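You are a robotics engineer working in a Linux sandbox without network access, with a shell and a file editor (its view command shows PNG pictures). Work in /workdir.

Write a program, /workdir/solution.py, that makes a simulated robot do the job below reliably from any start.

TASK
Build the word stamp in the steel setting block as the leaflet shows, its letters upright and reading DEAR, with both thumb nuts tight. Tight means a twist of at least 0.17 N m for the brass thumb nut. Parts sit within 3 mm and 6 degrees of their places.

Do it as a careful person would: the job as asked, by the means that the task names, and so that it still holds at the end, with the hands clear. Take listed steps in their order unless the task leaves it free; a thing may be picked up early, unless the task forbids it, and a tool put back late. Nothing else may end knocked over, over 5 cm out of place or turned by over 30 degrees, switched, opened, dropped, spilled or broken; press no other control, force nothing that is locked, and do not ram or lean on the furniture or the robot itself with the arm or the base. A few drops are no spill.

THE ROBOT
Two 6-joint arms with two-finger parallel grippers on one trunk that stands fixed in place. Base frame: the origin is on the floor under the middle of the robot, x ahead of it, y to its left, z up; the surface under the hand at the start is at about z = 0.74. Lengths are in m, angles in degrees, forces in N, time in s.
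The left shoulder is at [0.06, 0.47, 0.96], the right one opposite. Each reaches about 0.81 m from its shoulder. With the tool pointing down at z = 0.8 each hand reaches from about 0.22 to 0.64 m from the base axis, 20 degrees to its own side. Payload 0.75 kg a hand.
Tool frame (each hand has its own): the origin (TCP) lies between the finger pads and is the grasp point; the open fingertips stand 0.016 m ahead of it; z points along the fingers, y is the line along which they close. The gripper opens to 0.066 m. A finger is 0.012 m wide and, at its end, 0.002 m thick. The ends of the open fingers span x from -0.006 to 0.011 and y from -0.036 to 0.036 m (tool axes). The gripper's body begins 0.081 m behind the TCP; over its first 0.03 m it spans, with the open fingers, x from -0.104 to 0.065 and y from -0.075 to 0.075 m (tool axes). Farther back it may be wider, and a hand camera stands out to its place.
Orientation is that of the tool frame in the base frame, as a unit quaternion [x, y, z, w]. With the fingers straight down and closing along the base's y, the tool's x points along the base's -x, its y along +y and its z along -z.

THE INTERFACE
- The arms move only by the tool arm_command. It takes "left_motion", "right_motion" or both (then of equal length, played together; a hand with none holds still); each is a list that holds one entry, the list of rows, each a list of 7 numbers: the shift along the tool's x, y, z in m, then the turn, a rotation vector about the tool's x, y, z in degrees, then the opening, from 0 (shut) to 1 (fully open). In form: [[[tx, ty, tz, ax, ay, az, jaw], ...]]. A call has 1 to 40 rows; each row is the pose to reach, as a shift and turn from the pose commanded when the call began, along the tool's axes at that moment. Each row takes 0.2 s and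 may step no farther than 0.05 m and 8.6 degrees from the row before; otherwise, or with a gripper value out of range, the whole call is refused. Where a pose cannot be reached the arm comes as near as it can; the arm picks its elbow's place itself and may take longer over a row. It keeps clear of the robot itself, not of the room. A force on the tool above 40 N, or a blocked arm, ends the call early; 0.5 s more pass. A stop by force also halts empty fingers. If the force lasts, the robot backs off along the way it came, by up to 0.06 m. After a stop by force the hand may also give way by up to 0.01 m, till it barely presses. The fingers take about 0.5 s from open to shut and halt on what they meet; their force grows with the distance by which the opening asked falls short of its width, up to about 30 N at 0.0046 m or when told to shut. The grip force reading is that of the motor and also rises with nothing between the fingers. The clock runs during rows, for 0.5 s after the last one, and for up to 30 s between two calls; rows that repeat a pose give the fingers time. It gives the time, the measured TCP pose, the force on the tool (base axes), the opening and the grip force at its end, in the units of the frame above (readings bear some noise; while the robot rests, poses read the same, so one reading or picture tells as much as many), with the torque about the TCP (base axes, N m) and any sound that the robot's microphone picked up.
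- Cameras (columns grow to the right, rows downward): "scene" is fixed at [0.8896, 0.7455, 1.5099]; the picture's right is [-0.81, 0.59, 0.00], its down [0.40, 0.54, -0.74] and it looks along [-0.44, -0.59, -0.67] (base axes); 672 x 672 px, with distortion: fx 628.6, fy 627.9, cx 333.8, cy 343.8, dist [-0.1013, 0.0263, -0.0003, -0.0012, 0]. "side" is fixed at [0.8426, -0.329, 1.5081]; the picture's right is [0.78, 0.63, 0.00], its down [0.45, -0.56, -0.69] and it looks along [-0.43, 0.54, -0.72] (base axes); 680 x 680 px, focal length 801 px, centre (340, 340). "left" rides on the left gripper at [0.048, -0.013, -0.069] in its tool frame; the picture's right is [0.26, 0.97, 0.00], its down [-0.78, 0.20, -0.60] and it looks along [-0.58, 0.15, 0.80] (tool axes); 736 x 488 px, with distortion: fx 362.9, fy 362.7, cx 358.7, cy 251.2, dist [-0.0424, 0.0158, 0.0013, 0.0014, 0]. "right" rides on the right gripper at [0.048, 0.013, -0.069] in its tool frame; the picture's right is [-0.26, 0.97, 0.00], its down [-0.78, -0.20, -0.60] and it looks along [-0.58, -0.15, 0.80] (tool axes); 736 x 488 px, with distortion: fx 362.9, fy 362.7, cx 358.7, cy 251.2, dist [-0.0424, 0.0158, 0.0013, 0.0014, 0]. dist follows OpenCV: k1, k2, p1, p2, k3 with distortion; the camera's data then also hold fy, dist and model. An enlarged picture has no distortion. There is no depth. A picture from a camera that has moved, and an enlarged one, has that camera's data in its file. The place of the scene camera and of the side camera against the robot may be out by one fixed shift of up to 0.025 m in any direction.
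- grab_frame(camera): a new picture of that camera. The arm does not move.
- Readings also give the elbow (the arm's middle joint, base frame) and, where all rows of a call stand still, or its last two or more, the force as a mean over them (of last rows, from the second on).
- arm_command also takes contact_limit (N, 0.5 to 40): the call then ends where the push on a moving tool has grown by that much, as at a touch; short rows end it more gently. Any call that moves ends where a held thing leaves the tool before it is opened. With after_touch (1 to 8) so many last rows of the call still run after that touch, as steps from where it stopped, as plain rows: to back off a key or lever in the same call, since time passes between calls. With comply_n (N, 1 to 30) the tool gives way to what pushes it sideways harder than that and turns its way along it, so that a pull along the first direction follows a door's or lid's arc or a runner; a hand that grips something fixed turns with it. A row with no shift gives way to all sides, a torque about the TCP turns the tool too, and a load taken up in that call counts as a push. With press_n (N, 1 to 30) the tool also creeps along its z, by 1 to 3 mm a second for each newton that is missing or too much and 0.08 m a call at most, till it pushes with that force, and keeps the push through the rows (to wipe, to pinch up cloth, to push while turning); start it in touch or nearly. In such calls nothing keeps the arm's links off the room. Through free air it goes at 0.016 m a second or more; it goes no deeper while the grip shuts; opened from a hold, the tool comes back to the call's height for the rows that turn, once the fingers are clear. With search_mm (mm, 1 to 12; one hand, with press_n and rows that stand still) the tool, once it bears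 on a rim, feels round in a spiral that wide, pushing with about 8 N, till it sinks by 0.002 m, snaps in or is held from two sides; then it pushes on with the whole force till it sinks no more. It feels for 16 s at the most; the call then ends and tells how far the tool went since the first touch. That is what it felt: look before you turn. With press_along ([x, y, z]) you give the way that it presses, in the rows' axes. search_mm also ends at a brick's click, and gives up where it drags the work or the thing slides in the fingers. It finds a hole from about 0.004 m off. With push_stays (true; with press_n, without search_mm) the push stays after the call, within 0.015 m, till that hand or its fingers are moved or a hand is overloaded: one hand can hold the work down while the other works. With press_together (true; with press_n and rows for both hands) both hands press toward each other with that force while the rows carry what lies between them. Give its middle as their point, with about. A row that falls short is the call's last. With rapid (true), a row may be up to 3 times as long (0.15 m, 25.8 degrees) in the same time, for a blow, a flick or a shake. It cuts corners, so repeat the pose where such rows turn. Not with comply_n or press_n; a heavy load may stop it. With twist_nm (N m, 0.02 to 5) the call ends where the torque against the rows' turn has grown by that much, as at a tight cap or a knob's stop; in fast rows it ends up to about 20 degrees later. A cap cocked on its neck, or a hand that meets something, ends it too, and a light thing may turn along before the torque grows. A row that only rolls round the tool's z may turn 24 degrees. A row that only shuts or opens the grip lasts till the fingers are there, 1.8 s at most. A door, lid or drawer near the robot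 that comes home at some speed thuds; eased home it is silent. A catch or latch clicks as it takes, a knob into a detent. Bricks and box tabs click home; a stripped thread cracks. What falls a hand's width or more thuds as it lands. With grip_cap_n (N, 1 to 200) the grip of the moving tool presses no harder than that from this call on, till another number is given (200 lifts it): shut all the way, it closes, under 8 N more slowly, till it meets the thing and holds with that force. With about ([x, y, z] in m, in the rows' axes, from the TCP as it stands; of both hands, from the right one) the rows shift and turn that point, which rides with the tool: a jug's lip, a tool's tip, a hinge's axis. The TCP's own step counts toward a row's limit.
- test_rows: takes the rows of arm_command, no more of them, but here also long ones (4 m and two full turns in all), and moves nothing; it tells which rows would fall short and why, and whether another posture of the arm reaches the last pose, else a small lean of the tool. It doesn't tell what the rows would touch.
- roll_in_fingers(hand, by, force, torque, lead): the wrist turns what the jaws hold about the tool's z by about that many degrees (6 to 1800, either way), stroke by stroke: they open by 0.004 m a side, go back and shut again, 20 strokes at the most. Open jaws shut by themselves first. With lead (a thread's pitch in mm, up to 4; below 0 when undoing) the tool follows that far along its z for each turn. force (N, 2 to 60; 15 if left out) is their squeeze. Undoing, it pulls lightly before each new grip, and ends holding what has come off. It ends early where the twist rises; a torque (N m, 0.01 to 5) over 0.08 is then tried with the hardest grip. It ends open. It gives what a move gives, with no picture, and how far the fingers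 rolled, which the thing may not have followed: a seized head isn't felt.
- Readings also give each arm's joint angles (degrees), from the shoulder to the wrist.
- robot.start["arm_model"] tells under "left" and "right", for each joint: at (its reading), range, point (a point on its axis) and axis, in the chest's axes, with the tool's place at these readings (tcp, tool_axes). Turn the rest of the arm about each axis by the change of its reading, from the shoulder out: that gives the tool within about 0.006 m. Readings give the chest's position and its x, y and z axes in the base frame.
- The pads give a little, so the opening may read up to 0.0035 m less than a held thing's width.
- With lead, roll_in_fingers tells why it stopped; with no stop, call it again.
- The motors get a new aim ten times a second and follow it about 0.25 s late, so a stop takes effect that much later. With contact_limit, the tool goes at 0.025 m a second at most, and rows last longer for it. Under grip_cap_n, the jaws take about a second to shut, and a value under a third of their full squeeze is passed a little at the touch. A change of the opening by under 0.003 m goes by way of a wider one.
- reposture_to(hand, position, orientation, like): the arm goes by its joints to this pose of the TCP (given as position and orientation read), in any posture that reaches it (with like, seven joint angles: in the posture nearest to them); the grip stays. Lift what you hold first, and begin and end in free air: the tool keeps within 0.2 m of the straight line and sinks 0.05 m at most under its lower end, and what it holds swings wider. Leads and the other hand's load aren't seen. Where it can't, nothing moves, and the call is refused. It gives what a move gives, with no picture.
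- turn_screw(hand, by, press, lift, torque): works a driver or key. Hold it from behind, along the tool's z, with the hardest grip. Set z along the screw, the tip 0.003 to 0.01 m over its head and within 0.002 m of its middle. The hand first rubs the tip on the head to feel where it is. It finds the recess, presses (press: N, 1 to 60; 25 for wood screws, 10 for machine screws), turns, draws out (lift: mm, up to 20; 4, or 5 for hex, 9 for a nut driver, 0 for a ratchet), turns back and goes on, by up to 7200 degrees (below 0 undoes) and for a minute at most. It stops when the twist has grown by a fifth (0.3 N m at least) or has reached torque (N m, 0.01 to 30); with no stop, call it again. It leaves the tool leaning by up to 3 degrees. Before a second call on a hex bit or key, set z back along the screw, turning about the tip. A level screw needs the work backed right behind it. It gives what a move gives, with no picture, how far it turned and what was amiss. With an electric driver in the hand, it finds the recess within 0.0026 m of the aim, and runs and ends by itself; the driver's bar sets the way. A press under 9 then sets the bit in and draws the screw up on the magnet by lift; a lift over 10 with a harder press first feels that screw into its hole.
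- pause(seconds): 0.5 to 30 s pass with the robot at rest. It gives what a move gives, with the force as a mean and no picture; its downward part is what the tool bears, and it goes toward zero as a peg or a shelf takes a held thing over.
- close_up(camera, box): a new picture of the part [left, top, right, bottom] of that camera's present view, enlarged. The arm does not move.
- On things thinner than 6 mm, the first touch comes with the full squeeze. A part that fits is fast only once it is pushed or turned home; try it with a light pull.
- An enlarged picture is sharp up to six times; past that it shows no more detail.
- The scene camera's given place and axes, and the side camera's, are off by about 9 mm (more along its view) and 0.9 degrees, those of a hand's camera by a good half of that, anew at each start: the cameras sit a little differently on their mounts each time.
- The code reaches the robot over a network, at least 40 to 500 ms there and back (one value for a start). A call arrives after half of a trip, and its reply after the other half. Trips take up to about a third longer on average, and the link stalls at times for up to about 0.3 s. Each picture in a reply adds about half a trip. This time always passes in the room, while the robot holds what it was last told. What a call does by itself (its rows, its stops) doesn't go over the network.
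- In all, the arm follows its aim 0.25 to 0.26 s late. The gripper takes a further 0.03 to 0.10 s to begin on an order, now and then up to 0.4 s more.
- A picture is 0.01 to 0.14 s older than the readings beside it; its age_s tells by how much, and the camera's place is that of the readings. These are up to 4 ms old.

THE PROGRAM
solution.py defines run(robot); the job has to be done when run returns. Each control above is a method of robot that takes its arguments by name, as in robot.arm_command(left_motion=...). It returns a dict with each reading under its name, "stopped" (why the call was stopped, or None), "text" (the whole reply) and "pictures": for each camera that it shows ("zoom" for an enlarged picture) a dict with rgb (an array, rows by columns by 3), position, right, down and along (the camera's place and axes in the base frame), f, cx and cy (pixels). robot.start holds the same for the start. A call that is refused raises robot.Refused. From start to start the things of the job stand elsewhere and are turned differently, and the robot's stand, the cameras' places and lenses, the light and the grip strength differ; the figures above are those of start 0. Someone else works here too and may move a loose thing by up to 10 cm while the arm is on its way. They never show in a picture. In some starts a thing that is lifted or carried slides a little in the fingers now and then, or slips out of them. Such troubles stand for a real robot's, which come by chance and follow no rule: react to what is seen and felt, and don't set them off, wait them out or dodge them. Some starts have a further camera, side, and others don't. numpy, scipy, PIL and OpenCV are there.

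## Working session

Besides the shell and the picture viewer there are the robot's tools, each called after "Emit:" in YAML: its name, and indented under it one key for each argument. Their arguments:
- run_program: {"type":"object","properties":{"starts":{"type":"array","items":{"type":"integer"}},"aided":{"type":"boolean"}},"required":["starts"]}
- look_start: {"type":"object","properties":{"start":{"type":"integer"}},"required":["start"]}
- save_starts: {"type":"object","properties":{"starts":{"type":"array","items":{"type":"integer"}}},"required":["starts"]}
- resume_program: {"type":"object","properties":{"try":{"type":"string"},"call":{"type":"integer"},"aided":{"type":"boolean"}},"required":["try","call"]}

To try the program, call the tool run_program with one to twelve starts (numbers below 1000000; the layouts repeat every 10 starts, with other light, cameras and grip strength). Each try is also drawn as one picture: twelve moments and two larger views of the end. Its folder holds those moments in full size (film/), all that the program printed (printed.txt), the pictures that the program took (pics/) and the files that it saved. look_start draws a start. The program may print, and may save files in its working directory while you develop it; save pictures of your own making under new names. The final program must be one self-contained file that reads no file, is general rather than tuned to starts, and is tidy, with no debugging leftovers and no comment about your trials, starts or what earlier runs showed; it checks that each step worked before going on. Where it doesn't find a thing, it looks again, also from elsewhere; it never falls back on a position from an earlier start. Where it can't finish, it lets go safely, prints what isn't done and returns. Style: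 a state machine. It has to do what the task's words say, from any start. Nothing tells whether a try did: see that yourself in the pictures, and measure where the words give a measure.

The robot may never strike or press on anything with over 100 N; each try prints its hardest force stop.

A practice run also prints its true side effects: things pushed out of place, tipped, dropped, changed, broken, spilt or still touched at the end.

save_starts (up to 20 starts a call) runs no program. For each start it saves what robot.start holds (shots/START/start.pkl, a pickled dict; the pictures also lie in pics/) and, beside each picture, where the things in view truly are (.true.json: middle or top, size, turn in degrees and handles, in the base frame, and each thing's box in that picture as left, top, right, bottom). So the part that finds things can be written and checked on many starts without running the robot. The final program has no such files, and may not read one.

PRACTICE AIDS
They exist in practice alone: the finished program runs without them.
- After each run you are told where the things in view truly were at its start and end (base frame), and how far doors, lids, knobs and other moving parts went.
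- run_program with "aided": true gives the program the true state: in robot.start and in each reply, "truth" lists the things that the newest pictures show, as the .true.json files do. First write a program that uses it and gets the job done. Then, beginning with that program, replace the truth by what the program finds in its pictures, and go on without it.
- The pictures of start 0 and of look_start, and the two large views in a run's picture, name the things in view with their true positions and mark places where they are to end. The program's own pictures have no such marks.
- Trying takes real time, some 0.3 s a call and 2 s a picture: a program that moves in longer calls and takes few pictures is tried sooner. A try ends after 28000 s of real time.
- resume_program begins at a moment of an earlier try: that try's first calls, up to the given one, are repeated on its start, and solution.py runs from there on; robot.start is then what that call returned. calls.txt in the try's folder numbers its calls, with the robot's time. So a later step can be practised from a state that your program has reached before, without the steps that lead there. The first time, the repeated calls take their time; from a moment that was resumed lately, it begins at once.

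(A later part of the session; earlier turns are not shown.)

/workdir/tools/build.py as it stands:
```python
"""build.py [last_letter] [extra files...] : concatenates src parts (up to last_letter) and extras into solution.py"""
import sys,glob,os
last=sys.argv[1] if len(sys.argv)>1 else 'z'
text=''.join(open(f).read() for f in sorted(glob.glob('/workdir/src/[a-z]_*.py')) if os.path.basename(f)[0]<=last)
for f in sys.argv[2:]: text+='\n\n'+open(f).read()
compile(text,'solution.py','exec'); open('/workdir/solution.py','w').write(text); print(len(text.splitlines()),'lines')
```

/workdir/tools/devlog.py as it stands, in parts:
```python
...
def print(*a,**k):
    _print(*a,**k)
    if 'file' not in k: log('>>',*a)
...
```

Emit:
run_program:
  starts: [189,188,191,193,194,195,196,197,198,199,200,201]

```text
start 189: the program ran to its end; ended at 1290 s after 619 calls; force stops 0; side effects: none; picture: runs/051_start189/film.png
truly, at the start (base frame, m): steel setting block middle [0.455, 0.17, 0.748], turned -90.0 degrees; letter frame middle [0.369, 0.102, 0.765], turned -89.0 degrees; letter block middle [0.516, 0.213, 0.756], turned -138.0 degrees; letter block middle [0.376, 0.332, 0.756], turned 151.0 degrees; letter block middle [0.418, 0.019, 0.756], turned -170.0 degrees; letter block middle [0.492, 0.293, 0.756], turned 28.0 degrees; red stamp handle middle [0.307, 0.214, 0.768], turned -98.0 degrees; brass thumb nut middle [0.383, -0.03, 0.747], turned 19.0 degrees; brass thumb nut middle [0.489, 0.012, 0.747], turned -103.0 degrees; white end cap middle [0.315, -0.115, 0.75], turned 90.0 degrees; teal cipher disc middle [0.39, -0.105, 0.746], turned 12.0 degrees; steel knurled nut middle [0.312, -0.19, 0.747], turned 90.0 degrees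; red cipher disc middle [0.39, -0.185, 0.746], turned -176.0 degrees; yellow cipher disc middle [0.47, -0.105, 0.746], turned 137.0 degrees; purple cipher disc middle [0.47, -0.185, 0.746], turned -82.0 degrees; stamp leaflet middle [0.367, 0.587, 0.873], turned -94.0 degrees
truly, at the end (base frame, m): steel setting block middle [0.455, 0.17, 0.748], turned -90.0 degrees; letter frame middle [0.455, 0.17, 0.775], turned -91.0 degrees; letter block middle [0.455, 0.203, 0.763], turned -91.0 degrees; letter block middle [0.455, 0.181, 0.763], turned -91.0 degrees; letter block middle [0.455, 0.159, 0.763], turned -90.0 degrees; letter block middle [0.455, 0.138, 0.763], turned -91.0 degrees; red stamp handle middle [0.455, 0.17, 0.807], turned -91.0 degrees; brass thumb nut middle [0.456, 0.224, 0.795], turned 7.0 degrees; brass thumb nut middle [0.455, 0.116, 0.795], turned -168.0 degrees; maple bridge middle [0.33, -0.305, 0.745], turned -87.0 degrees; brass post middle [0.472, -0.441, 0.799], turned 90.0 degrees; green iron foot middle [0.435, -0.305, 0.81], turned -90.0 degrees; steel knurled nut middle [0.312, -0.19, 0.747], turned 90.0 degrees; white cipher disc middle [0.39, -0.455, 0.746], turned -129.0 degrees; brass post middle [0.472, -0.489, 0.799], turned 90.0 degrees; stamp leaflet middle [0.367, 0.587, 0.873], turned -94.0 degrees
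truly, parts that move: ink pad lid turns from 0 (shut) to 178 (open) degrees: 178 at the start, 178 to 178 on the way, 178 at the end
The frame is put in place.
The letter D is put in place.
The letter E is put in place.
The letter A is put in place.
The letter R is put in place.
The handle is put in place.
The first nut is put in place.
The first nut is run down.
The second nut is put in place.
The twist on the second nut reads 0.24 N m, after 276 loose degrees.
The second nut is made snug.
The twist on the first nut reads 0.24 N m, after 306 loose degrees.
The first nut is tightened.
The twist on the second nut reads 0.28 N m, after 6 loose degrees.
The second nut is tightened.
The twist on the first nut reads 0.28 N m, after 0 loose degrees.
The first nut is tightened.

start 188: the program ran to its end; ended at 1277 s after 615 calls; force stops 0; side effects: none; picture: runs/051_start188/film.png
truly, at the start (base frame, m): steel setting block middle [0.426, 0.14, 0.748], turned -123.0 degrees; letter frame middle [0.292, -0.003, 0.765], turned -77.0 degrees; letter block middle [0.395, 0.329, 0.756], turned 22.0 degrees; letter block middle [0.503, 0.303, 0.756], turned -89.0 degrees; letter block middle [0.32, 0.335, 0.756], turned -1.0 degrees; letter block middle [0.418, 0.258, 0.756], turned 48.0 degrees; red stamp handle middle [0.299, 0.215, 0.768], turned -84.0 degrees; brass thumb nut middle [0.412, 0.015, 0.747], turned -77.0 degrees; brass thumb nut middle [0.517, -0.003, 0.747], turned 36.0 degrees; stamp leaflet middle [0.367, 0.595, 0.873], turned -91.0 degrees; white end cap middle [0.315, -0.115, 0.75], turned 90.0 degrees; teal cipher disc middle [0.39, -0.105, 0.746], turned 12.0 degrees; steel knurled nut middle [0.312, -0.19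, 0.747], turned 90.0 degrees; red cipher disc middle [0.39, -0.185, 0.746], turned -176.0 degrees; yellow cipher disc middle [0.47, -0.105, 0.746], turned 137.0 degrees; purple cipher disc middle [0.47, -0.185, 0.746], turned -82.0 degrees
truly, at the end (base frame, m): steel setting block middle [0.426, 0.139, 0.748], turned -123.0 degrees; letter frame middle [0.426, 0.139, 0.775], turned -123.0 degrees; letter block middle [0.443, 0.166, 0.763], turned -123.0 degrees; letter block middle [0.431, 0.148, 0.763], turned -123.0 degrees; letter block middle [0.419, 0.13, 0.763], turned -124.0 degrees; letter block middle [0.408, 0.112, 0.763], turned -123.0 degrees; red stamp handle middle [0.425, 0.139, 0.807], turned -123.0 degrees; brass thumb nut middle [0.396, 0.094, 0.795], turned -36.0 degrees; brass thumb nut middle [0.455, 0.184, 0.795], turned 180.0 degrees; maple bridge middle [0.33, -0.305, 0.745], turned -87.0 degrees; brass post middle [0.472, -0.441, 0.799], turned 90.0 degrees; steel knurled nut middle [0.312, -0.19, 0.747], turned 90.0 degrees; green iron foot middle [0.435, -0.305, 0.81], turned -90.0 degrees; white cipher disc middle [0.39, -0.455, 0.746], turned -129.0 degrees; brass post middle [0.472, -0.489, 0.799], turned 90.0 degrees; stamp leaflet middle [0.367, 0.595, 0.873], turned -91.0 degrees
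truly, parts that move: ink pad lid turns from 0 (shut) to 178 (open) degrees: 178 at the start, 178 to 178 on the way, 178 at the end
The frame is put in place.
The letter D is put in place.
The letter E is put in place.
The letter A is put in place.
The letter R is put in place.
The handle is put in place.
The first nut is put in place.
The first nut is run down.
The second nut is put in place.
The twist on the second nut reads 0.19 N m, after 246 loose degrees.
The second nut is made snug.
The twist on the first nut reads 0.27 N m, after 318 loose degrees.
The first nut is tightened.
The twist on the second nut reads 0.30 N m, after 0 loose degrees.
The second nut is tightened.
The twist on the first nut reads 0.27 N m, after 6 loose degrees.
The first nut is tightened.

start 191: the program ran to its end; ended at 1357 s after 668 calls; force stops 0; side effects: none; picture: runs/051_start191/film.png
truly, at the start (base frame, m): steel setting block middle [0.456, 0.107, 0.748], turned -94.0 degrees; letter frame middle [0.28, -0.066, 0.765], turned -71.0 degrees; letter block middle [0.45, -0.036, 0.756], turned 113.0 degrees; letter block middle [0.439, 0.238, 0.756], turned -27.0 degrees; letter block middle [0.49, 0.248, 0.756], turned -174.0 degrees; letter block middle [0.44, 0.286, 0.756], turned -19.0 degrees; red stamp handle middle [0.308, 0.11, 0.768], turned -100.0 degrees; brass thumb nut middle [0.319, 0.267, 0.747], turned -33.0 degrees; brass thumb nut middle [0.372, 0.214, 0.747], turned -50.0 degrees; white end cap middle [0.315, -0.165, 0.75], turned 90.0 degrees; teal cipher disc middle [0.39, -0.155, 0.746], turned 12.0 degrees; yellow cipher disc middle [0.47, -0.155, 0.746], turned 137.0 degrees; red cipher disc middle [0.39, -0.235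, 0.746], turned -176.0 degrees; steel knurled nut middle [0.312, -0.24, 0.747], turned 90.0 degrees; stamp leaflet middle [0.378, 0.535, 0.873], turned -88.0 degrees; purple cipher disc middle [0.47, -0.235, 0.746], turned -82.0 degrees
truly, at the end (base frame, m): steel setting block middle [0.456, 0.107, 0.748], turned -94.0 degrees; letter frame middle [0.456, 0.107, 0.775], turned -94.0 degrees; letter block middle [0.458, 0.139, 0.763], turned -94.0 degrees; letter block middle [0.456, 0.118, 0.763], turned -94.0 degrees; letter block middle [0.455, 0.096, 0.763], turned -94.0 degrees; letter block middle [0.453, 0.075, 0.763], turned -94.0 degrees; red stamp handle middle [0.455, 0.107, 0.807], turned -94.0 degrees; brass thumb nut middle [0.46, 0.161, 0.795], turned 121.0 degrees; brass thumb nut middle [0.452, 0.053, 0.795], turned 155.0 degrees; maple bridge middle [0.33, -0.355, 0.745], turned -87.0 degrees; steel knurled nut middle [0.312, -0.24, 0.747], turned 90.0 degrees; stamp leaflet middle [0.378, 0.535, 0.873], turned -88.0 degrees; green iron foot middle [0.435, -0.355, 0.81], turned -90.0 degrees; red cipher disc middle [0.39, -0.235, 0.746], turned -176.0 degrees; brass post middle [0.472, -0.491, 0.799], turned 90.0 degrees; white end cap middle [0.315, -0.165, 0.75], turned 90.0 degrees
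truly, parts that move: ink pad lid turns from 0 (shut) to 178 (open) degrees: 178 at the start, 178 to 178 on the way, 178 at the end
The frame is put in place.
The letter D is put in place.
The letter E is put in place.
The letter A is put in place.
The letter R is put in place.
pick: the handle is not where it was
The handle is put in place.
The first nut is put in place.
The first nut is run down.
The second nut is put in place.
The twist on the second nut reads 0.23 N m, after 264 loose degrees.
The second nut is made snug.
The twist on the first nut reads 0.30 N m, after 282 loose degrees.
The first nut is tightened.
The twist on the second nut reads 0.30 N m, after 0 loose degrees.
The second nut is tightened.
The twist on the first nut reads 0.27 N m, after 0 loose degrees.
The first nut is tightened.

start 193: the program ran to its end; ended at 1299 s after 640 calls; force stops 0; side effects: none; picture: runs/051_start193/film.png
truly, at the start (base frame, m): steel setting block middle [0.485, 0.053, 0.748], turned -107.0 degrees; letter frame middle [0.391, 0.09, 0.765], turned -86.0 degrees; letter block middle [0.406, -0.097, 0.756], turned 71.0 degrees; letter block middle [0.438, 0.228, 0.756], turned -71.0 degrees; letter block middle [0.301, 0.188, 0.756], turned -160.0 degrees; letter block middle [0.491, 0.183, 0.756], turned 107.0 degrees; red stamp handle middle [0.309, 0.091, 0.768], turned 79.0 degrees; brass thumb nut middle [0.356, -0.07, 0.747], turned 106.0 degrees; brass thumb nut middle [0.351, -0.132, 0.747], turned 167.0 degrees; used-up tape core middle [0.545, 0.22, 0.749], turned 90.0 degrees; white end cap middle [0.315, -0.215, 0.75], turned 90.0 degrees; tape spool middle [0.617, 0.062, 0.784], turned 160.0 degrees;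 tape roll middle [0.621, 0.06, 0.783], turned 160.0 degrees; teal cipher disc middle [0.39, -0.205, 0.746], turned 12.0 degrees; ink pad lid middle [0.571, 0.31, 0.743], turned to 178.0 degrees (shut 0.0, open 178.0); tape dispenser middle [0.618, 0.062, 0.768], turned 160.0 degrees
truly, at the end (base frame, m): steel setting block middle [0.46, 0.026, 0.748], turned -107.0 degrees; letter frame middle [0.46, 0.026, 0.775], turned 73.0 degrees; letter block middle [0.47, 0.057, 0.763], turned -107.0 degrees; letter block middle [0.464, 0.037, 0.763], turned -107.0 degrees; letter block middle [0.457, 0.016, 0.763], turned -107.0 degrees; letter block middle [0.451, -0.005, 0.763], turned -107.0 degrees; red stamp handle middle [0.46, 0.026, 0.807], turned -107.0 degrees; brass thumb nut middle [0.444, -0.025, 0.796], turned 129.0 degrees; brass thumb nut middle [0.476, 0.078, 0.795], turned 141.0 degrees; steel knurled nut middle [0.312, -0.29, 0.747], turned 90.0 degrees; stamp leaflet middle [0.387, 0.502, 0.873], turned -90.0 degrees; maple bridge middle [0.33, -0.405, 0.745], turned -87.0 degrees; white end cap middle [0.315, -0.215, 0.75], turned 90.0 degrees; red cipher disc middle [0.39, -0.285, 0.746], turned -176.0 degrees; green iron foot middle [0.435, -0.405, 0.81], turned -90.0 degrees; teal cipher disc middle [0.39, -0.205, 0.746], turned 12.0 degrees
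truly, parts that move: ink pad lid turns from 0 (shut) to 178 (open) degrees: 178 at the start, 178 to 178 on the way, 178 at the end
The frame is put in place.
The letter D is put in place.
The letter E is put in place.
The letter A is put in place.
The letter R did not go in.
The letter R did not go in.
The letter R is put in place.
The handle is put in place.
The first nut is put in place.
The first nut is run down.
The second nut is put in place.
The twist on the second nut reads 0.24 N m, after 420 loose degrees.
The second nut is made snug.
The twist on the first nut reads 0.28 N m, after 30 loose degrees.
The first nut is tightened.
The twist on the second nut reads 0.29 N m, after 0 loose degrees.
The second nut is tightened.
The twist on the first nut reads 0.28 N m, after 0 loose degrees.
The first nut is tightened.

start 194: the program ran to its end; ended at 1449 s after 647 calls; force stops 0; side effects: none; picture: runs/051_start194/film.png
truly, at the start (base frame, m): steel setting block middle [0.497, 0.081, 0.748], turned -88.0 degrees; letter frame middle [0.393, 0.024, 0.765], turned -94.0 degrees; letter block middle [0.516, -0.072, 0.756], turned 40.0 degrees; letter block middle [0.369, 0.183, 0.756], turned 25.0 degrees; letter block middle [0.291, 0.137, 0.756], turned -59.0 degrees; letter block middle [0.374, 0.137, 0.756], turned 114.0 degrees; red stamp handle middle [0.312, 0.034, 0.768], turned 63.0 degrees; brass thumb nut middle [0.327, -0.171, 0.747], turned 82.0 degrees; brass thumb nut middle [0.459, -0.1, 0.747], turned 84.0 degrees; teal cipher disc middle [0.39, -0.205, 0.746], turned 12.0 degrees; white end cap middle [0.315, -0.215, 0.75], turned 90.0 degrees; yellow cipher disc middle [0.47, -0.205, 0.746], turned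 137.0 degrees; red cipher disc middle [0.39, -0.285, 0.746], turned -176.0 degrees; steel knurled nut middle [0.312, -0.29, 0.747], turned 90.0 degrees; purple cipher disc middle [0.47, -0.285, 0.746], turned -82.0 degrees; pencil middle [0.621, -0.039, 0.827], turned 91.0 degrees
truly, at the end (base frame, m): steel setting block middle [0.47, 0.103, 0.748], turned -89.0 degrees; letter frame middle [0.47, 0.103, 0.775], turned 91.0 degrees; letter block middle [0.469, 0.136, 0.763], turned -89.0 degrees; letter block middle [0.47, 0.114, 0.763], turned -89.0 degrees; letter block middle [0.47, 0.093, 0.763], turned -89.0 degrees; letter block middle [0.47, 0.071, 0.763], turned -89.0 degrees; red stamp handle middle [0.47, 0.103, 0.807], turned -89.0 degrees; brass thumb nut middle [0.469, 0.157, 0.795], turned 170.0 degrees; brass thumb nut middle [0.47, 0.049, 0.795], turned -60.0 degrees; stamp leaflet middle [0.377, 0.504, 0.873], turned -91.0 degrees; steel knurled nut middle [0.312, -0.29, 0.747], turned 90.0 degrees; maple bridge middle [0.33, -0.405, 0.745], turned -87.0 degrees; white end cap middle [0.315, -0.215, 0.75], turned 90.0 degrees; red cipher disc middle [0.39, -0.285, 0.746], turned -176.0 degrees; green iron foot middle [0.435, -0.405, 0.81], turned -90.0 degrees; teal cipher disc middle [0.39, -0.205, 0.746], turned 12.0 degrees
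truly, parts that move: ink pad lid turns from 0 (shut) to 178 (open) degrees: 178 at the start, 178 to 178 on the way, 178 at the end
The frame is put in place.
The letter D is put in place.
The letter E is put in place.
The letter A is put in place.
The letter R is put in place.
The handle is put in place.
The first nut is put in place.
The first nut is run down.
The second nut is put in place.
The twist on the second nut reads 0.22 N m, after 246 loose degrees.
The second nut is made snug.
The twist on the first nut reads 0.32 N m, after 336 loose degrees.
The first nut is tightened.
The twist on the second nut reads 0.32 N m, after 0 loose degrees.
The second nut is tightened.
The twist on the first nut reads 0.33 N m, after 0 loose degrees.
The first nut is tightened.

start 195: the program ran to its end; ended at 1105 s after 576 calls; force stops 0; side effects: none; picture: runs/051_start195/film.png
truly, at the start (base frame, m): steel setting block middle [0.463, 0.152, 0.748], turned -91.0 degrees; letter frame middle [0.363, 0.138, 0.765], turned -86.0 degrees; letter block middle [0.407, -0.083, 0.756], turned 69.0 degrees; letter block middle [0.296, 0.093, 0.756], turned 25.0 degrees; letter block middle [0.427, 0.283, 0.756], turned 115.0 degrees; letter block middle [0.39, 0.24, 0.756], turned 1.0 degrees; red stamp handle middle [0.302, -0.036, 0.768], turned -97.0 degrees; brass thumb nut middle [0.461, 0.028, 0.747], turned -142.0 degrees; brass thumb nut middle [0.367, -0.006, 0.747], turned -155.0 degrees; white end cap middle [0.315, -0.165, 0.75], turned 90.0 degrees; teal cipher disc middle [0.39, -0.155, 0.746], turned 12.0 degrees; used-up tape core middle [0.545, 0.27, 0.749], turned 90.0 degrees; steel knurled nut middle [0.312, -0.24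, 0.747], turned 90.0 degrees; stamp leaflet middle [0.381, 0.551, 0.873], turned -92.0 degrees; yellow cipher disc middle [0.47, -0.155, 0.746], turned 137.0 degrees; red cipher disc middle [0.39, -0.235, 0.746], turned -176.0 degrees
truly, at the end (base frame, m): steel setting block middle [0.463, 0.151, 0.748], turned -91.0 degrees; letter frame middle [0.463, 0.151, 0.775], turned -92.0 degrees; letter block middle [0.464, 0.183, 0.763], turned -92.0 degrees; letter block middle [0.463, 0.162, 0.763], turned -92.0 degrees; letter block middle [0.463, 0.14, 0.763], turned -92.0 degrees; letter block middle [0.462, 0.119, 0.763], turned -92.0 degrees; red stamp handle middle [0.463, 0.151, 0.807], turned -92.0 degrees; brass thumb nut middle [0.465, 0.205, 0.795], turned 76.0 degrees; brass thumb nut middle [0.462, 0.097, 0.795], turned 145.0 degrees; maple bridge middle [0.33, -0.355, 0.745], turned -87.0 degrees; steel knurled nut middle [0.312, -0.24, 0.747], turned 90.0 degrees; stamp leaflet middle [0.381, 0.551, 0.873], turned -92.0 degrees; green iron foot middle [0.435, -0.355, 0.81], turned -90.0 degrees; red cipher disc middle [0.39, -0.235, 0.746], turned -176.0 degrees; brass post middle [0.472, -0.491, 0.799], turned 90.0 degrees; white end cap middle [0.315, -0.165, 0.75], turned 90.0 degrees
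truly, parts that move: ink pad lid turns from 0 (shut) to 178 (open) degrees: 178 at the start, 178 to 178 on the way, 178 at the end
The frame is put in place.
The letter D is put in place.
The letter E is put in place.
The letter A is put in place.
The letter R is put in place.
The handle is put in place.
The first nut is put in place.
The first nut is run down.
The second nut is put in place.
The twist on the second nut reads 0.17 N m, after 264 loose degrees.
The second nut is made snug.
The twist on the first nut reads 0.28 N m, after 318 loose degrees.
The first nut is tightened.
The twist on the second nut reads 0.39 N m, after 6 loose degrees.
The second nut is tightened.
The twist on the first nut reads 0.30 N m, after 0 loose degrees.
The first nut is tightened.

start 196: the program ran to its end; ended at 1190 s after 588 calls; force stops 0; side effects: none; picture: runs/051_start196/film.png
truly, at the start (base frame, m): steel setting block middle [0.474, 0.08, 0.748], turned -65.0 degrees; letter frame middle [0.367, 0.163, 0.765], turned -89.0 degrees; letter block middle [0.318, -0.09, 0.756], turned 80.0 degrees; letter block middle [0.312, 0.153, 0.756], turned -144.0 degrees; letter block middle [0.311, 0.249, 0.756], turned -99.0 degrees; letter block middle [0.501, 0.249, 0.756], turned -115.0 degrees; red stamp handle middle [0.292, 0.038, 0.768], turned -107.0 degrees; brass thumb nut middle [0.368, -0.029, 0.747], turned 172.0 degrees; brass thumb nut middle [0.318, -0.164, 0.747], turned -78.0 degrees; white end cap middle [0.315, -0.215, 0.75], turned 90.0 degrees; teal cipher disc middle [0.39, -0.205, 0.746], turned 12.0 degrees; yellow cipher disc middle [0.47, -0.205, 0.746], turned 137.0 degrees; steel knurled nut middle [0.312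, -0.29, 0.747], turned 90.0 degrees; red cipher disc middle [0.39, -0.285, 0.746], turned -176.0 degrees; pencil middle [0.621, -0.04, 0.827], turned 91.0 degrees; colored pencil middle [0.621, -0.031, 0.826], turned 90.0 degrees
truly, at the end (base frame, m): steel setting block middle [0.448, 0.108, 0.748], turned -68.0 degrees; letter frame middle [0.448, 0.108, 0.775], turned -68.0 degrees; letter block middle [0.436, 0.138, 0.763], turned -68.0 degrees; letter block middle [0.444, 0.118, 0.763], turned -68.0 degrees; letter block middle [0.452, 0.098, 0.763], turned -69.0 degrees; letter block middle [0.46, 0.078, 0.763], turned -69.0 degrees; red stamp handle middle [0.448, 0.107, 0.807], turned -68.0 degrees; brass thumb nut middle [0.468, 0.057, 0.795], turned 128.0 degrees; brass thumb nut middle [0.429, 0.158, 0.795], turned 178.0 degrees; stamp leaflet middle [0.387, 0.502, 0.873], turned -90.0 degrees; steel knurled nut middle [0.312, -0.29, 0.747], turned 90.0 degrees; maple bridge middle [0.33, -0.405, 0.745], turned -87.0 degrees; white end cap middle [0.315, -0.215, 0.75], turned 90.0 degrees; red cipher disc middle [0.39, -0.285, 0.746], turned -176.0 degrees; green iron foot middle [0.435, -0.405, 0.81], turned -90.0 degrees; teal cipher disc middle [0.39, -0.205, 0.746], turned 12.0 degrees
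truly, parts that move: ink pad lid turns from 0 (shut) to 178 (open) degrees: 178 at the start, 178 to 178 on the way, 178 at the end
The frame is put in place.
The letter D is put in place.
The letter E is put in place.
The letter A is put in place.
The letter R is put in place.
pick: the handle is not where it was
The handle is put in place.
The first nut is put in place.
The first nut is run down.
The second nut is put in place.
The twist on the second nut reads 0.14 N m, after 264 loose degrees.
The second nut is made snug.
The twist on the first nut reads 0.32 N m, after 348 loose degrees.
The first nut is tightened.
The twist on the second nut reads 0.34 N m, after 6 loose degrees.
The second nut is tightened.
The twist on the first nut reads 0.32 N m, after 0 loose degrees.
The first nut is tightened.

start 197: the program ran to its end; ended at 1347 s after 636 calls; force stops 0; side effects: none; picture: runs/051_start197/film.png
truly, at the start (base frame, m): steel setting block middle [0.484, 0.0, 0.748], turned 73.0 degrees; letter frame middle [0.376, -0.013, 0.765], turned -85.0 degrees; letter block middle [0.367, -0.132, 0.756], turned 178.0 degrees; letter block middle [0.457, 0.168, 0.756], turned -2.0 degrees; letter block middle [0.357, 0.22, 0.756], turned 70.0 degrees; letter block middle [0.32, 0.022, 0.756], turned -90.0 degrees; red stamp handle middle [0.298, 0.152, 0.768], turned 98.0 degrees; brass thumb nut middle [0.374, 0.097, 0.747], turned -16.0 degrees; brass thumb nut middle [0.293, -0.093, 0.747], turned 112.0 degrees; white end cap middle [0.315, -0.215, 0.75], turned 90.0 degrees; teal cipher disc middle [0.39, -0.205, 0.746], turned 12.0 degrees; steel knurled nut middle [0.312, -0.29, 0.747], turned 90.0 degrees;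 yellow cipher disc middle [0.47, -0.205, 0.746], turned 137.0 degrees; used-up tape core middle [0.545, 0.22, 0.749], turned 90.0 degrees; red cipher disc middle [0.39, -0.285, 0.746], turned -176.0 degrees; purple cipher disc middle [0.47, -0.285, 0.746], turned -82.0 degrees
truly, at the end (base frame, m): steel setting block middle [0.457, 0.017, 0.748], turned 74.0 degrees; letter frame middle [0.457, 0.017, 0.775], turned -106.0 degrees; letter block middle [0.466, 0.048, 0.763], turned -106.0 degrees; letter block middle [0.46, 0.027, 0.763], turned -106.0 degrees; letter block middle [0.454, 0.006, 0.763], turned -106.0 degrees; letter block middle [0.448, -0.014, 0.763], turned -106.0 degrees; red stamp handle middle [0.457, 0.017, 0.807], turned -106.0 degrees; brass thumb nut middle [0.472, 0.069, 0.795], turned -105.0 degrees; brass thumb nut middle [0.442, -0.035, 0.795], turned 111.0 degrees; stamp leaflet middle [0.379, 0.492, 0.873], turned -93.0 degrees; steel knurled nut middle [0.312, -0.29, 0.747], turned 90.0 degrees; maple bridge middle [0.33, -0.405, 0.745], turned -87.0 degrees; white end cap middle [0.315, -0.215, 0.75], turned 90.0 degrees; red cipher disc middle [0.39, -0.285, 0.746], turned -176.0 degrees; green iron foot middle [0.435, -0.405, 0.81], turned -90.0 degrees; teal cipher disc middle [0.39, -0.205, 0.746], turned 12.0 degrees
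truly, parts that move: ink pad lid turns from 0 (shut) to 178 (open) degrees: 178 at the start, 178 to 178 on the way, 178 at the end
The frame did not go in.
The frame did not go in.
The frame is put in place.
The letter D is put in place.
The letter E is put in place.
The letter A is put in place.
The letter R is put in place.
The handle is put in place.
The first nut is put in place.
The first nut is run down.
The second nut is put in place.
The twist on the second nut reads 0.21 N m, after 420 loose degrees.
The second nut is made snug.
The twist on the first nut reads 0.29 N m, after 198 loose degrees.
The first nut is tightened.
The twist on the second nut reads 0.31 N m, after 0 loose degrees.
The second nut is tightened.
The twist on the first nut reads 0.34 N m, after 0 loose degrees.
The first nut is tightened.

start 198: the program ran to its end; ended at 1662 s after 672 calls; force stops 0; side effects: none; picture: runs/051_start198/film.png
truly, at the start (base frame, m): steel setting block middle [0.426, 0.14, 0.748], turned -123.0 degrees; letter frame middle [0.292, -0.003, 0.765], turned -77.0 degrees; letter block middle [0.395, 0.329, 0.756], turned 22.0 degrees; letter block middle [0.503, 0.303, 0.756], turned -89.0 degrees; letter block middle [0.32, 0.335, 0.756], turned -1.0 degrees; letter block middle [0.418, 0.258, 0.756], turned 48.0 degrees; red stamp handle middle [0.299, 0.215, 0.768], turned -84.0 degrees; brass thumb nut middle [0.412, 0.015, 0.747], turned -77.0 degrees; brass thumb nut middle [0.517, -0.003, 0.747], turned 36.0 degrees; stamp leaflet middle [0.367, 0.595, 0.873], turned -91.0 degrees; teal cipher disc middle [0.39, -0.105, 0.746], turned 12.0 degrees; white end cap middle [0.315, -0.115, 0.75], turned 90.0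 degrees; yellow cipher disc middle [0.47, -0.105, 0.746], turned 137.0 degrees; red cipher disc middle [0.39, -0.185, 0.746], turned -176.0 degrees; steel knurled nut middle [0.312, -0.19, 0.747], turned 90.0 degrees; purple cipher disc middle [0.47, -0.185, 0.746], turned -82.0 degrees
truly, at the end (base frame, m): steel setting block middle [0.426, 0.139, 0.748], turned -123.0 degrees; letter frame middle [0.426, 0.14, 0.775], turned -123.0 degrees; letter block middle [0.443, 0.167, 0.763], turned -123.0 degrees; letter block middle [0.432, 0.149, 0.763], turned -122.0 degrees; letter block middle [0.42, 0.131, 0.763], turned -123.0 degrees; letter block middle [0.409, 0.113, 0.763], turned -123.0 degrees; red stamp handle middle [0.426, 0.14, 0.807], turned -123.0 degrees; brass thumb nut middle [0.455, 0.185, 0.795], turned -116.0 degrees; brass thumb nut middle [0.397, 0.094, 0.795], turned 131.0 degrees; maple bridge middle [0.33, -0.305, 0.745], turned -87.0 degrees; brass post middle [0.472, -0.441, 0.799], turned 90.0 degrees; steel knurled nut middle [0.312, -0.19, 0.747], turned 90.0 degrees; green iron foot middle [0.435, -0.305, 0.81], turned -90.0 degrees; white cipher disc middle [0.39, -0.455, 0.746], turned -129.0 degrees; stamp leaflet middle [0.367, 0.595, 0.873], turned -91.0 degrees; red cipher disc middle [0.39, -0.185, 0.746], turned -176.0 degrees
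truly, parts that move: ink pad lid turns from 0 (shut) to 178 (open) degrees: 178 at the start, 178 to 178 on the way, 178 at the end
insert: the left arm was stopped: stopped in row 15 (left hand): the held thing left the tool; the commanded pose is now the measured one
pick: the frame is not where it was
The frame is put in place.
The letter D is put in place.
The letter E is put in place.
The letter A is put in place.
The letter R is put in place.
The handle is put in place.
set_down: the right arm was stopped: stopped in row 10 (right hand): the held thing left the tool; the commanded pose is now the measured one
The first nut is put in place.
The first nut is run down.
The second nut is put in place.
The twist on the second nut reads 0.23 N m, after 264 loose degrees.
The second nut is made snug.
The twist on the first nut reads 0.33 N m, after 288 loose degrees.
The first nut is tightened.
The twist on the second nut reads 0.31 N m, after 0 loose degrees.
The second nut is tightened.
The twist on the first nut reads 0.35 N m, after 0 loose degrees.
The first nut is tightened.

start 199: the program ran to its end; ended at 1243 s after 587 calls; force stops 0; side effects: none; picture: runs/051_start199/film.png
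truly, at the start (base frame, m): steel setting block middle [0.455, 0.17, 0.748], turned -90.0 degrees; letter frame middle [0.369, 0.102, 0.765], turned -89.0 degrees; letter block middle [0.516, 0.213, 0.756], turned -138.0 degrees; letter block middle [0.376, 0.332, 0.756], turned 151.0 degrees; letter block middle [0.418, 0.019, 0.756], turned -170.0 degrees; letter block middle [0.492, 0.293, 0.756], turned 28.0 degrees; red stamp handle middle [0.307, 0.214, 0.768], turned -98.0 degrees; brass thumb nut middle [0.383, -0.03, 0.747], turned 19.0 degrees; brass thumb nut middle [0.489, 0.012, 0.747], turned -103.0 degrees; white end cap middle [0.315, -0.115, 0.75], turned 90.0 degrees; used-up tape core middle [0.545, 0.32, 0.749], turned 90.0 degrees; teal cipher disc middle [0.39, -0.105, 0.746], turned 12.0 degrees; steel knurled nut middle [0.312, -0.19, 0.747], turned 90.0 degrees; tape spool middle [0.617, 0.161, 0.784], turned 160.0 degrees; tape roll middle [0.621, 0.16, 0.783], turned 160.0 degrees; red cipher disc middle [0.39, -0.185, 0.746], turned -176.0 degrees
truly, at the end (base frame, m): steel setting block middle [0.455, 0.17, 0.748], turned -90.0 degrees; letter frame middle [0.455, 0.169, 0.775], turned -91.0 degrees; letter block middle [0.455, 0.202, 0.763], turned -91.0 degrees; letter block middle [0.455, 0.18, 0.763], turned -91.0 degrees; letter block middle [0.455, 0.159, 0.763], turned -91.0 degrees; letter block middle [0.455, 0.137, 0.763], turned -91.0 degrees; red stamp handle middle [0.455, 0.169, 0.807], turned -91.0 degrees; brass thumb nut middle [0.455, 0.115, 0.795], turned -49.0 degrees; brass thumb nut middle [0.456, 0.223, 0.795], turned -158.0 degrees; maple bridge middle [0.33, -0.305, 0.745], turned -87.0 degrees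; brass post middle [0.472, -0.441, 0.799], turned 90.0 degrees; green iron foot middle [0.435, -0.305, 0.81], turned -90.0 degrees; steel knurled nut middle [0.312, -0.19, 0.747], turned 90.0 degrees; white cipher disc middle [0.39, -0.455, 0.746], turned -129.0 degrees; brass post middle [0.472, -0.489, 0.799], turned 90.0 degrees; stamp leaflet middle [0.367, 0.587, 0.873], turned -94.0 degrees
truly, parts that move: ink pad lid turns from 0 (shut) to 178 (open) degrees: 178 at the start, 178 to 178 on the way, 178 at the end
The frame is put in place.
The letter D is put in place.
The letter E is put in place.
The letter A is put in place.
The letter R is put in place.
The handle is put in place.
The first nut is put in place.
The first nut is run down.
The second nut is put in place.
The twist on the second nut reads 0.24 N m, after 282 loose degrees.
The second nut is made snug.
The twist on the first nut reads 0.30 N m, after 312 loose degrees.
The first nut is tightened.
The twist on the second nut reads 0.30 N m, after 0 loose degrees.
The second nut is tightened.
The twist on the first nut reads 0.38 N m, after 0 loose degrees.
The first nut is tightened.

start 200: the program ran to its end; ended at 1216 s after 635 calls; force stops 0; side effects: none; picture: runs/051_start200/film.png
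truly, at the start (base frame, m): steel setting block middle [0.481, 0.105, 0.748], turned -102.0 degrees; letter frame middle [0.368, 0.099, 0.765], turned 87.0 degrees; letter block middle [0.478, 0.227, 0.756], turned -171.0 degrees; letter block middle [0.331, -0.166, 0.756], turned -86.0 degrees; letter block middle [0.314, 0.216, 0.756], turned 6.0 degrees; letter block middle [0.297, -0.02, 0.756], turned -150.0 degrees; red stamp handle middle [0.493, -0.062, 0.768], turned 17.0 degrees; brass thumb nut middle [0.442, -0.136, 0.747], turned -88.0 degrees; brass thumb nut middle [0.289, 0.085, 0.747], turned -176.0 degrees; stamp leaflet middle [0.39, 0.479, 0.873], turned -90.0 degrees; teal cipher disc middle [0.39, -0.205, 0.746], turned 12.0 degrees; white end cap middle [0.315, -0.215, 0.75], turned 90.0 degrees; yellow cipher disc middle [0.47, -0.205, 0.746], turned 137.0 degrees; pencil middle [0.621, -0.04, 0.827], turned 91.0 degrees; colored pencil middle [0.621, -0.023, 0.827], turned 89.0 degrees; colored pencil middle [0.621, -0.031, 0.826], turned 90.0 degrees
truly, at the end (base frame, m): steel setting block middle [0.472, 0.112, 0.748], turned -102.0 degrees; letter frame middle [0.472, 0.112, 0.775], turned 77.0 degrees; letter block middle [0.479, 0.144, 0.763], turned -102.0 degrees; letter block middle [0.474, 0.123, 0.763], turned -103.0 degrees; letter block middle [0.469, 0.102, 0.763], turned -103.0 degrees; letter block middle [0.465, 0.081, 0.763], turned -103.0 degrees; red stamp handle middle [0.472, 0.112, 0.807], turned 78.0 degrees; brass thumb nut middle [0.483, 0.165, 0.795], turned 147.0 degrees; brass thumb nut middle [0.46, 0.06, 0.795], turned -125.0 degrees; stamp leaflet middle [0.39, 0.479, 0.873], turned -90.0 degrees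; steel knurled nut middle [0.312, -0.29, 0.747], turned 90.0 degrees; maple bridge middle [0.33, -0.405, 0.745], turned -87.0 degrees; white end cap middle [0.315, -0.215, 0.75], turned 90.0 degrees; red cipher disc middle [0.39, -0.285, 0.746], turned -176.0 degrees; green iron foot middle [0.435, -0.405, 0.81], turned -90.0 degrees; teal cipher disc middle [0.39, -0.205, 0.746], turned 12.0 degrees
truly, parts that move: ink pad lid turns from 0 (shut) to 178 (open) degrees: 178 at the start, 178 to 178 on the way, 178 at the end
The frame is put in place.
The letter D is put in place.
The letter E is put in place.
The letter A is put in place.
The letter R is put in place.
The handle is put in place.
The first nut is put in place.
The first nut is run down.
The second nut is put in place.
The twist on the second nut reads 0.15 N m, after 336 loose degrees.
The second nut is made snug.
The twist on the first nut reads 0.28 N m, after 204 loose degrees.
The first nut is tightened.
The twist on the second nut reads 0.35 N m, after 0 loose degrees.
The second nut is tightened.
The twist on the first nut reads 0.29 N m, after 0 loose degrees.
The first nut is tightened.

start 201: the program ran to its end; ended at 1119 s after 578 calls; force stops 0; side effects: none; picture: runs/051_start201/film.png
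truly, at the start (base frame, m): steel setting block middle [0.456, 0.107, 0.748], turned -94.0 degrees; letter frame middle [0.28, -0.066, 0.765], turned -71.0 degrees; letter block middle [0.45, -0.036, 0.756], turned 113.0 degrees; letter block middle [0.439, 0.238, 0.756], turned -27.0 degrees; letter block middle [0.49, 0.248, 0.756], turned -174.0 degrees; letter block middle [0.44, 0.286, 0.756], turned -19.0 degrees; red stamp handle middle [0.308, 0.11, 0.768], turned -100.0 degrees; brass thumb nut middle [0.319, 0.267, 0.747], turned -33.0 degrees; brass thumb nut middle [0.372, 0.214, 0.747], turned -50.0 degrees; white end cap middle [0.315, -0.165, 0.75], turned 90.0 degrees; teal cipher disc middle [0.39, -0.155, 0.746], turned 12.0 degrees; yellow cipher disc middle [0.47, -0.155, 0.746], turned 137.0 degrees; red cipher disc middle [0.39, -0.235, 0.746], turned -176.0 degrees; steel knurled nut middle [0.312, -0.24, 0.747], turned 90.0 degrees; pencil middle [0.621, 0.011, 0.827], turned 91.0 degrees; colored pencil middle [0.621, 0.019, 0.826], turned 90.0 degrees
truly, at the end (base frame, m): steel setting block middle [0.456, 0.107, 0.748], turned -94.0 degrees; letter frame middle [0.456, 0.107, 0.775], turned -95.0 degrees; letter block middle [0.458, 0.14, 0.763], turned -94.0 degrees; letter block middle [0.456, 0.118, 0.763], turned -94.0 degrees; letter block middle [0.455, 0.097, 0.763], turned -94.0 degrees; letter block middle [0.453, 0.075, 0.763], turned -95.0 degrees; red stamp handle middle [0.455, 0.107, 0.807], turned -95.0 degrees; brass thumb nut middle [0.46, 0.161, 0.795], turned -69.0 degrees; brass thumb nut middle [0.451, 0.054, 0.795], turned -26.0 degrees; maple bridge middle [0.33, -0.355, 0.745], turned -87.0 degrees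; steel knurled nut middle [0.312, -0.24, 0.747], turned 90.0 degrees; stamp leaflet middle [0.378, 0.535, 0.873], turned -88.0 degrees; green iron foot middle [0.435, -0.355, 0.81], turned -90.0 degrees; red cipher disc middle [0.39, -0.235, 0.746], turned -176.0 degrees; brass post middle [0.472, -0.491, 0.799], turned 90.0 degrees; white end cap middle [0.315, -0.165, 0.75], turned 90.0 degrees
truly, parts that move: ink pad lid turns from 0 (shut) to 178 (open) degrees: 178 at the start, 178 to 178 on the way, 178 at the end
The frame is put in place.
The letter D is put in place.
The letter E is put in place.
The letter A is put in place.
The letter R is put in place.
The handle is put in place.
The first nut is put in place.
The first nut is run down.
The second nut is put in place.
The twist on the second nut reads 0.18 N m, after 264 loose degrees.
The second nut is made snug.
The twist on the first nut reads 0.28 N m, after 78 loose degrees.
The first nut is tightened.
The twist on the second nut reads 0.27 N m, after 0 loose degrees.
The second nut is tightened.
The twist on the first nut reads 0.28 N m, after 0 loose degrees.
The first nut is tightened.
```

```bash
cd /workdir; python tools/build.py z; for r in runs/051_start*; do echo "== $r"; grep "FETCH\|move frame\|move handle\|sits frame False setting\|sits handle False frame\|TROUBLE\|did not go" $r/log.txt | cut -c1-120; done | head -130; grep -h "sits.*nut.* frame" runs/051_start*/log.txt | python -c "
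import sys,re,numpy as np
L=[]
for l in sys.stdin:
    v=[float(x) for x in re.findall(r'-?\d+\.\d*',l)]
    if len(v)==6:
        r=np.hypot(abs(v[0])-54,v[1])
        if r>0.001: L.append((r,v[2]-37.6,'True' in l))
L=np.array(L); print(len(L), np.percentile(L[:,0],[50,90,95,100]), np.percentile(L[:,1],[0,50,90,100]), L[:,2].mean())"
```

```text
2334 lines
== runs/051_start188
  FETCH frame 127 65
  move frame left hold [ -7.05 -14.2   24.     0.     0.  ] -> setting block [ 0.  0. 10.  0.  0.  0.]
  move frame left hold [ -7.05 -14.2   24.     0.     0.  ] -> setting block [ 0.  0. 10.  0.  0.  0.]
  FETCH handle 42 29
  move handle left hold [ 4.   0.  54.3  0.   0. ] -> table [320.  20.   0.   0.   0.   0.]
  move handle left hold [-16.8   0.   18.5   0.    0. ] -> frame [ 0.   0.  27.9  0.   0.   0. ]
  move handle left hold [-16.8   0.   18.5   0.    0. ] -> frame [ 0.   0.  27.9  0.   0.   0. ]
== runs/051_start189
  FETCH frame 94 42
  move frame left hold [ -7.05 -14.2   24.     0.     0.  ] -> setting block [ 0.  0. 10.  0.  0.  0.]
  move frame left hold [ -7.05 -14.2   24.     0.     0.  ] -> setting block [ 0.  0. 10.  0.  0.  0.]
  FETCH handle 42 29
  move handle left hold [ 4.   0.  54.3  0.   0. ] -> table [320.   0.   0.   0.   0.  30.]
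  move handle left hold [-16.8   0.   18.5   0.    0. ] -> frame [ 0.   0.  27.9  0.   0.   0. ]
  move handle left hold [-16.8   0.   18.5   0.    0. ] -> frame [ 0.   0.  27.9  0.   0.   0. ]
== runs/051_start191
  FETCH frame 89 41
  move frame left hold [  7.05 -14.2   24.   180.     0.  ] -> setting block [ 0.  0. 10.  0.  0.  0.]
  move frame left hold [  7.05 -14.2   24.   180.     0.  ] -> setting block [ 0.  0. 10.  0.  0.  0.]
  FETCH handle 57 38
  move handle left hold [ 4.   0.  54.3  0.   0. ] -> table [320.   0.   0.   0.   0.  90.]
!! TROUBLE the handle is not where it was
  FETCH handle 56 37
  move handle left hold [ 0.   4.  54.3 90.   0. ] -> table [320.   0.   0.   0.   0.  90.]
  move handle left hold [-16.8   0.   18.5   0.    0. ] -> frame [ 0.   0.  27.9  0.   0.   0. ]
  move handle left hold [-16.8   0.   18.5   0.    0. ] -> frame [ 0.   0.  27.9  0.   0.   0. ]
== runs/051_start193
  FETCH frame 86 41
  move frame left hold [ -7.05 -14.2   24.     0.     0.  ] -> setting block [  0.   0.  10.   0.   0. 180.]
  move frame left hold [ -7.05 -14.2   24.     0.     0.  ] -> setting block [  0.   0.  10.   0.   0. 180.]
  move frame right hold [ 7.79  0.   21.09  0.   30.  ] -> setting block [  0.   0.  10.   0.   0. 180.]
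>> The letter R did not go in.
>> The letter R did not go in.
  FETCH handle 56 37
  move handle left hold [ 4.   0.  54.3  0.   0. ] -> table [320.  20.   0.   0.   0.  30.]
  move handle left hold [-18.99   0.    18.52   0.    10.  ] -> frame [ 0.   0.  27.9  0.   0.   0. ]
  move handle left hold [-18.99   0.    18.52   0.    10.  ] -> frame [ 0.   0.  27.9  0.   0.   0. ]
== runs/051_start194
  FETCH frame 100 48
  move frame left hold [ -7.05 -14.2   24.     0.     0.  ] -> setting block [  0.   0.  10.   0.   0. 180.]
  move frame left hold [ -7.05 -14.2   24.     0.     0.  ] -> setting block [  0.   0.  10.   0.   0. 180.]
  move frame left hold [ -1.2   0.   23.5 180.    0. ] -> setting block [  0.  -0.  10.  -0.  -0. 180.]
  FETCH handle 61 44
  move handle left hold [ 4.   0.  54.3  0.   0. ] -> table [320.   0.   0.   0.   0.   0.]
  move handle left hold [-16.8   0.   18.5   0.    0. ] -> frame [ 0.   0.  27.9  0.   0.   0. ]
  move handle left hold [-16.8   0.   18.5   0.    0. ] -> frame [ 0.   0.  27.9  0.   0.   0. ]
== runs/051_start195
  FETCH frame 87 40
  move frame left hold [ -7.05 -14.2   24.     0.     0.  ] -> setting block [ 0.  0. 10.  0.  0.  0.]
  move frame left hold [ -7.05 -14.2   24.     0.     0.  ] -> setting block [ 0.  0. 10.  0.  0.  0.]
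  FETCH handle 67 46
  move handle left hold [ 4.   0.  54.3  0.   0. ] -> table [320.  20.   0.   0.   0.  30.]
  move handle left hold [-16.8   0.   18.5   0.    0. ] -> frame [ 0.   0.  27.9  0.   0.   0. ]
  move handle left hold [-16.8   0.   18.5   0.    0. ] -> frame [ 0.   0.  27.9  0.   0.   0. ]
== runs/051_start196
  FETCH frame 62 30
  move frame left hold [ -7.05 -14.2   24.     0.     0.  ] -> setting block [ 0.  0. 10.  0.  0.  0.]
  move frame left hold [ -7.05 -14.2   24.     0.     0.  ] -> setting block [ 0.  0. 10.  0.  0.  0.]
  move frame left hold [ 1.2  0.  23.5  0.   0. ] -> setting block [-0.  0. 10.  0.  0.  0.]
  FETCH handle 62 44
  move handle left hold [ 4.   0.  54.3  0.   0. ] -> table [320.  20.   0.   0.   0.  30.]
  move handle left hold [-16.8   0.   18.5   0.    0. ] -> frame [ 0.   0.  27.9  0.   0.   0. ]
!! TROUBLE the handle is not where it was
  move handle left hold [ 16.8   0.   18.5 180.    0. ] -> frame [ 0.   0.  27.9  0.   0.   0. ]
  move handle left hold [ 16.8   0.   18.5 180.    0. ] -> frame [ 0.   0.  27.9  0.   0.   0. ]
== runs/051_start197
  FETCH frame 102 50
  move frame right hold [-16.82  14.2   23.14 180.    10.  ] -> setting block [ 0.  0. 10.  0.  0.  0.]
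>> The frame did not go in.
  move frame right hold [-16.82  14.2   23.14 180.    10.  ] -> setting block [ 0.  0. 10.  0.  0.  0.]
>> The frame did not go in.
  move frame right hold [-16.82  14.2   23.14 180.    10.  ] -> setting block [ 0.  0. 10.  0.  0.  0.]
  move frame right hold [-16.82  14.2   23.14 180.    10.  ] -> setting block [ 0.  0. 10.  0.  0.  0.]
  move frame left hold [27.79  0.   21.09  0.   30.  ] -> setting block [ 0.  0. 10.  0.  0.  0.]
  move frame right hold [ -5.74   0.    22.28 180.    20.  ] -> setting block [ 0.08  0.29 10.    0.05  0.01 -0.08]
  FETCH handle 43 32
  move handle left hold [ 4.   0.  54.3  0.   0. ] -> table [320.   0.   0.   0.   0.   0.]
  move handle left hold [-18.99   0.    18.52   0.    10.  ] -> frame [  0.    0.   27.9   0.    0.  180. ]
  move handle left hold [-18.99   0.    18.52   0.    10.  ] -> frame [  0.    0.   27.9   0.    0.  180. ]
== runs/051_start198
  FETCH frame 130 66
  move frame left hold [ -7.05 -14.2   24.     0.     0.  ] -> setting block [ 0.  0. 10.  0.  0.  0.]
!! TROUBLE the left arm was stopped: stopped in row 15 (left hand): the held thing left the tool; the commanded pose is 
  move frame left hold [ 1.2  0.  23.5  0.   0. ] -> setting block [ 0.  0. 10.  0.  0.  0.]
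!! TROUBLE the frame is not where it was
  move frame left hold [ -1.2   0.   23.5 180.    0. ] -> setting block [ 0.  0. 10.  0.  0.  0.]
  move frame left hold [ -1.2   0.   23.5 180.    0. ] -> setting block [ 0.  0. 10.  0.  0.  0.]
  FETCH handle 42 29
  move handle left hold [ 4.   0.  54.3  0.   0. ] -> table [320.  20.   0.   0.   0.   0.]
  move handle left hold [-16.8   0.   18.5   0.    0. ] -> frame [ 0.   0.  27.9  0.   0.   0. ]
  move handle left hold [-16.8   0.   18.5   0.    0. ] -> frame [ 0.   0.  27.9  0.   0.   0. ]
!! TROUBLE the right arm was stopped: stopped in row 10 (right hand): the held thing left the tool; the commanded pose i
== runs/051_start199
  FETCH frame 92 42
  move frame left hold [ -7.05 -14.2   24.     0.     0.  ] -> setting block [ 0.  0. 10.  0.  0.  0.]
  move frame left hold [ -7.05 -14.2   24.     0.     0.  ] -> setting block [ 0.  0. 10.  0.  0.  0.]
  FETCH handle 42 29
  move handle left hold [ 4.   0.  54.3  0.   0. ] -> table [320.   0.   0.   0.   0.  30.]
  move handle left hold [-16.8   0.   18.5   0.    0. ] -> frame [ 0.   0.  27.9  0.   0.   0. ]
  move handle left hold [-16.8   0.   18.5   0.    0. ] -> frame [ 0.   0.  27.9  0.   0.   0. ]
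== runs/051_start200
  FETCH frame 91 43
  move frame left hold [ -7.05 -14.2   24.     0.     0.  ] -> setting block [ 0.  0. 10.  0.  0.  0.]
  move frame left hold [ -7.05 -14.2   24.     0.     0.  ] -> setting block [ 0.  0. 10.  0.  0.  0.]
  move frame left hold [ 1.2  0.  23.5  0.   0. ] -> setting block [ 0. -0. 10.  0.  0.  0.]
  FETCH handle 27 20
  move handle right hold [ -5.76   0.    53.45 180.    10.  ] -> table [380.  20.   0.   0.   0. 120.]
  move handle left hold [ 16.8   0.   18.5 180.    0. ] -> frame [ 0.   0.  27.9  0.   0.   0. ]
  move handle left hold [ 16.8   0.   18.5 180.    0. ] -> frame [ 0.   0.  27.9  0.   0.   0. ]
== runs/051_start201
  FETCH frame 82 37
  move frame left hold [  7.05 -14.2   24.   180.     0.  ] -> setting block [ 0.  0. 10.  0.  0.  0.]
  move frame left hold [  7.05 -14.2   24.   180.     0.  ] -> setting block [ 0.  0. 10.  0.  0.  0.]
  FETCH handle 56 37
  move handle left hold [ 4.   0.  54.3  0.   0. ] -> table [300.  20.   0.   0.   0.  60.]
  move handle left hold [-16.8   0.   18.5   0.    0. ] -> frame [ 0.   0.  27.9  0.   0.   0. ]
  move handle left hold [-16.8   0.   18.5   0.    0. ] -> frame [ 0.   0.  27.9  0.   0.   0. ]
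84 [0.13341664 0.26755301 0.42615929 2.10021427] [0.29  1.315 6.104 6.27 ] 1.0
```

```bash
cd /workdir; python tools/word.py view/051 051_start189:0.455,0.17 051_start188:0.426,0.139 051_start191:0.456,0.107 051_start193:0.46,0.026 051_start194:0.47,0.103 051_start195:0.463,0.151 051_start196:0.448,0.108 051_start197:0.457,0.017 051_start198:0.426,0.14 051_start199:0.455,0.169 051_start200:0.472,0.112 051_start201:0.456,0.107
```

```text
(no output)
```

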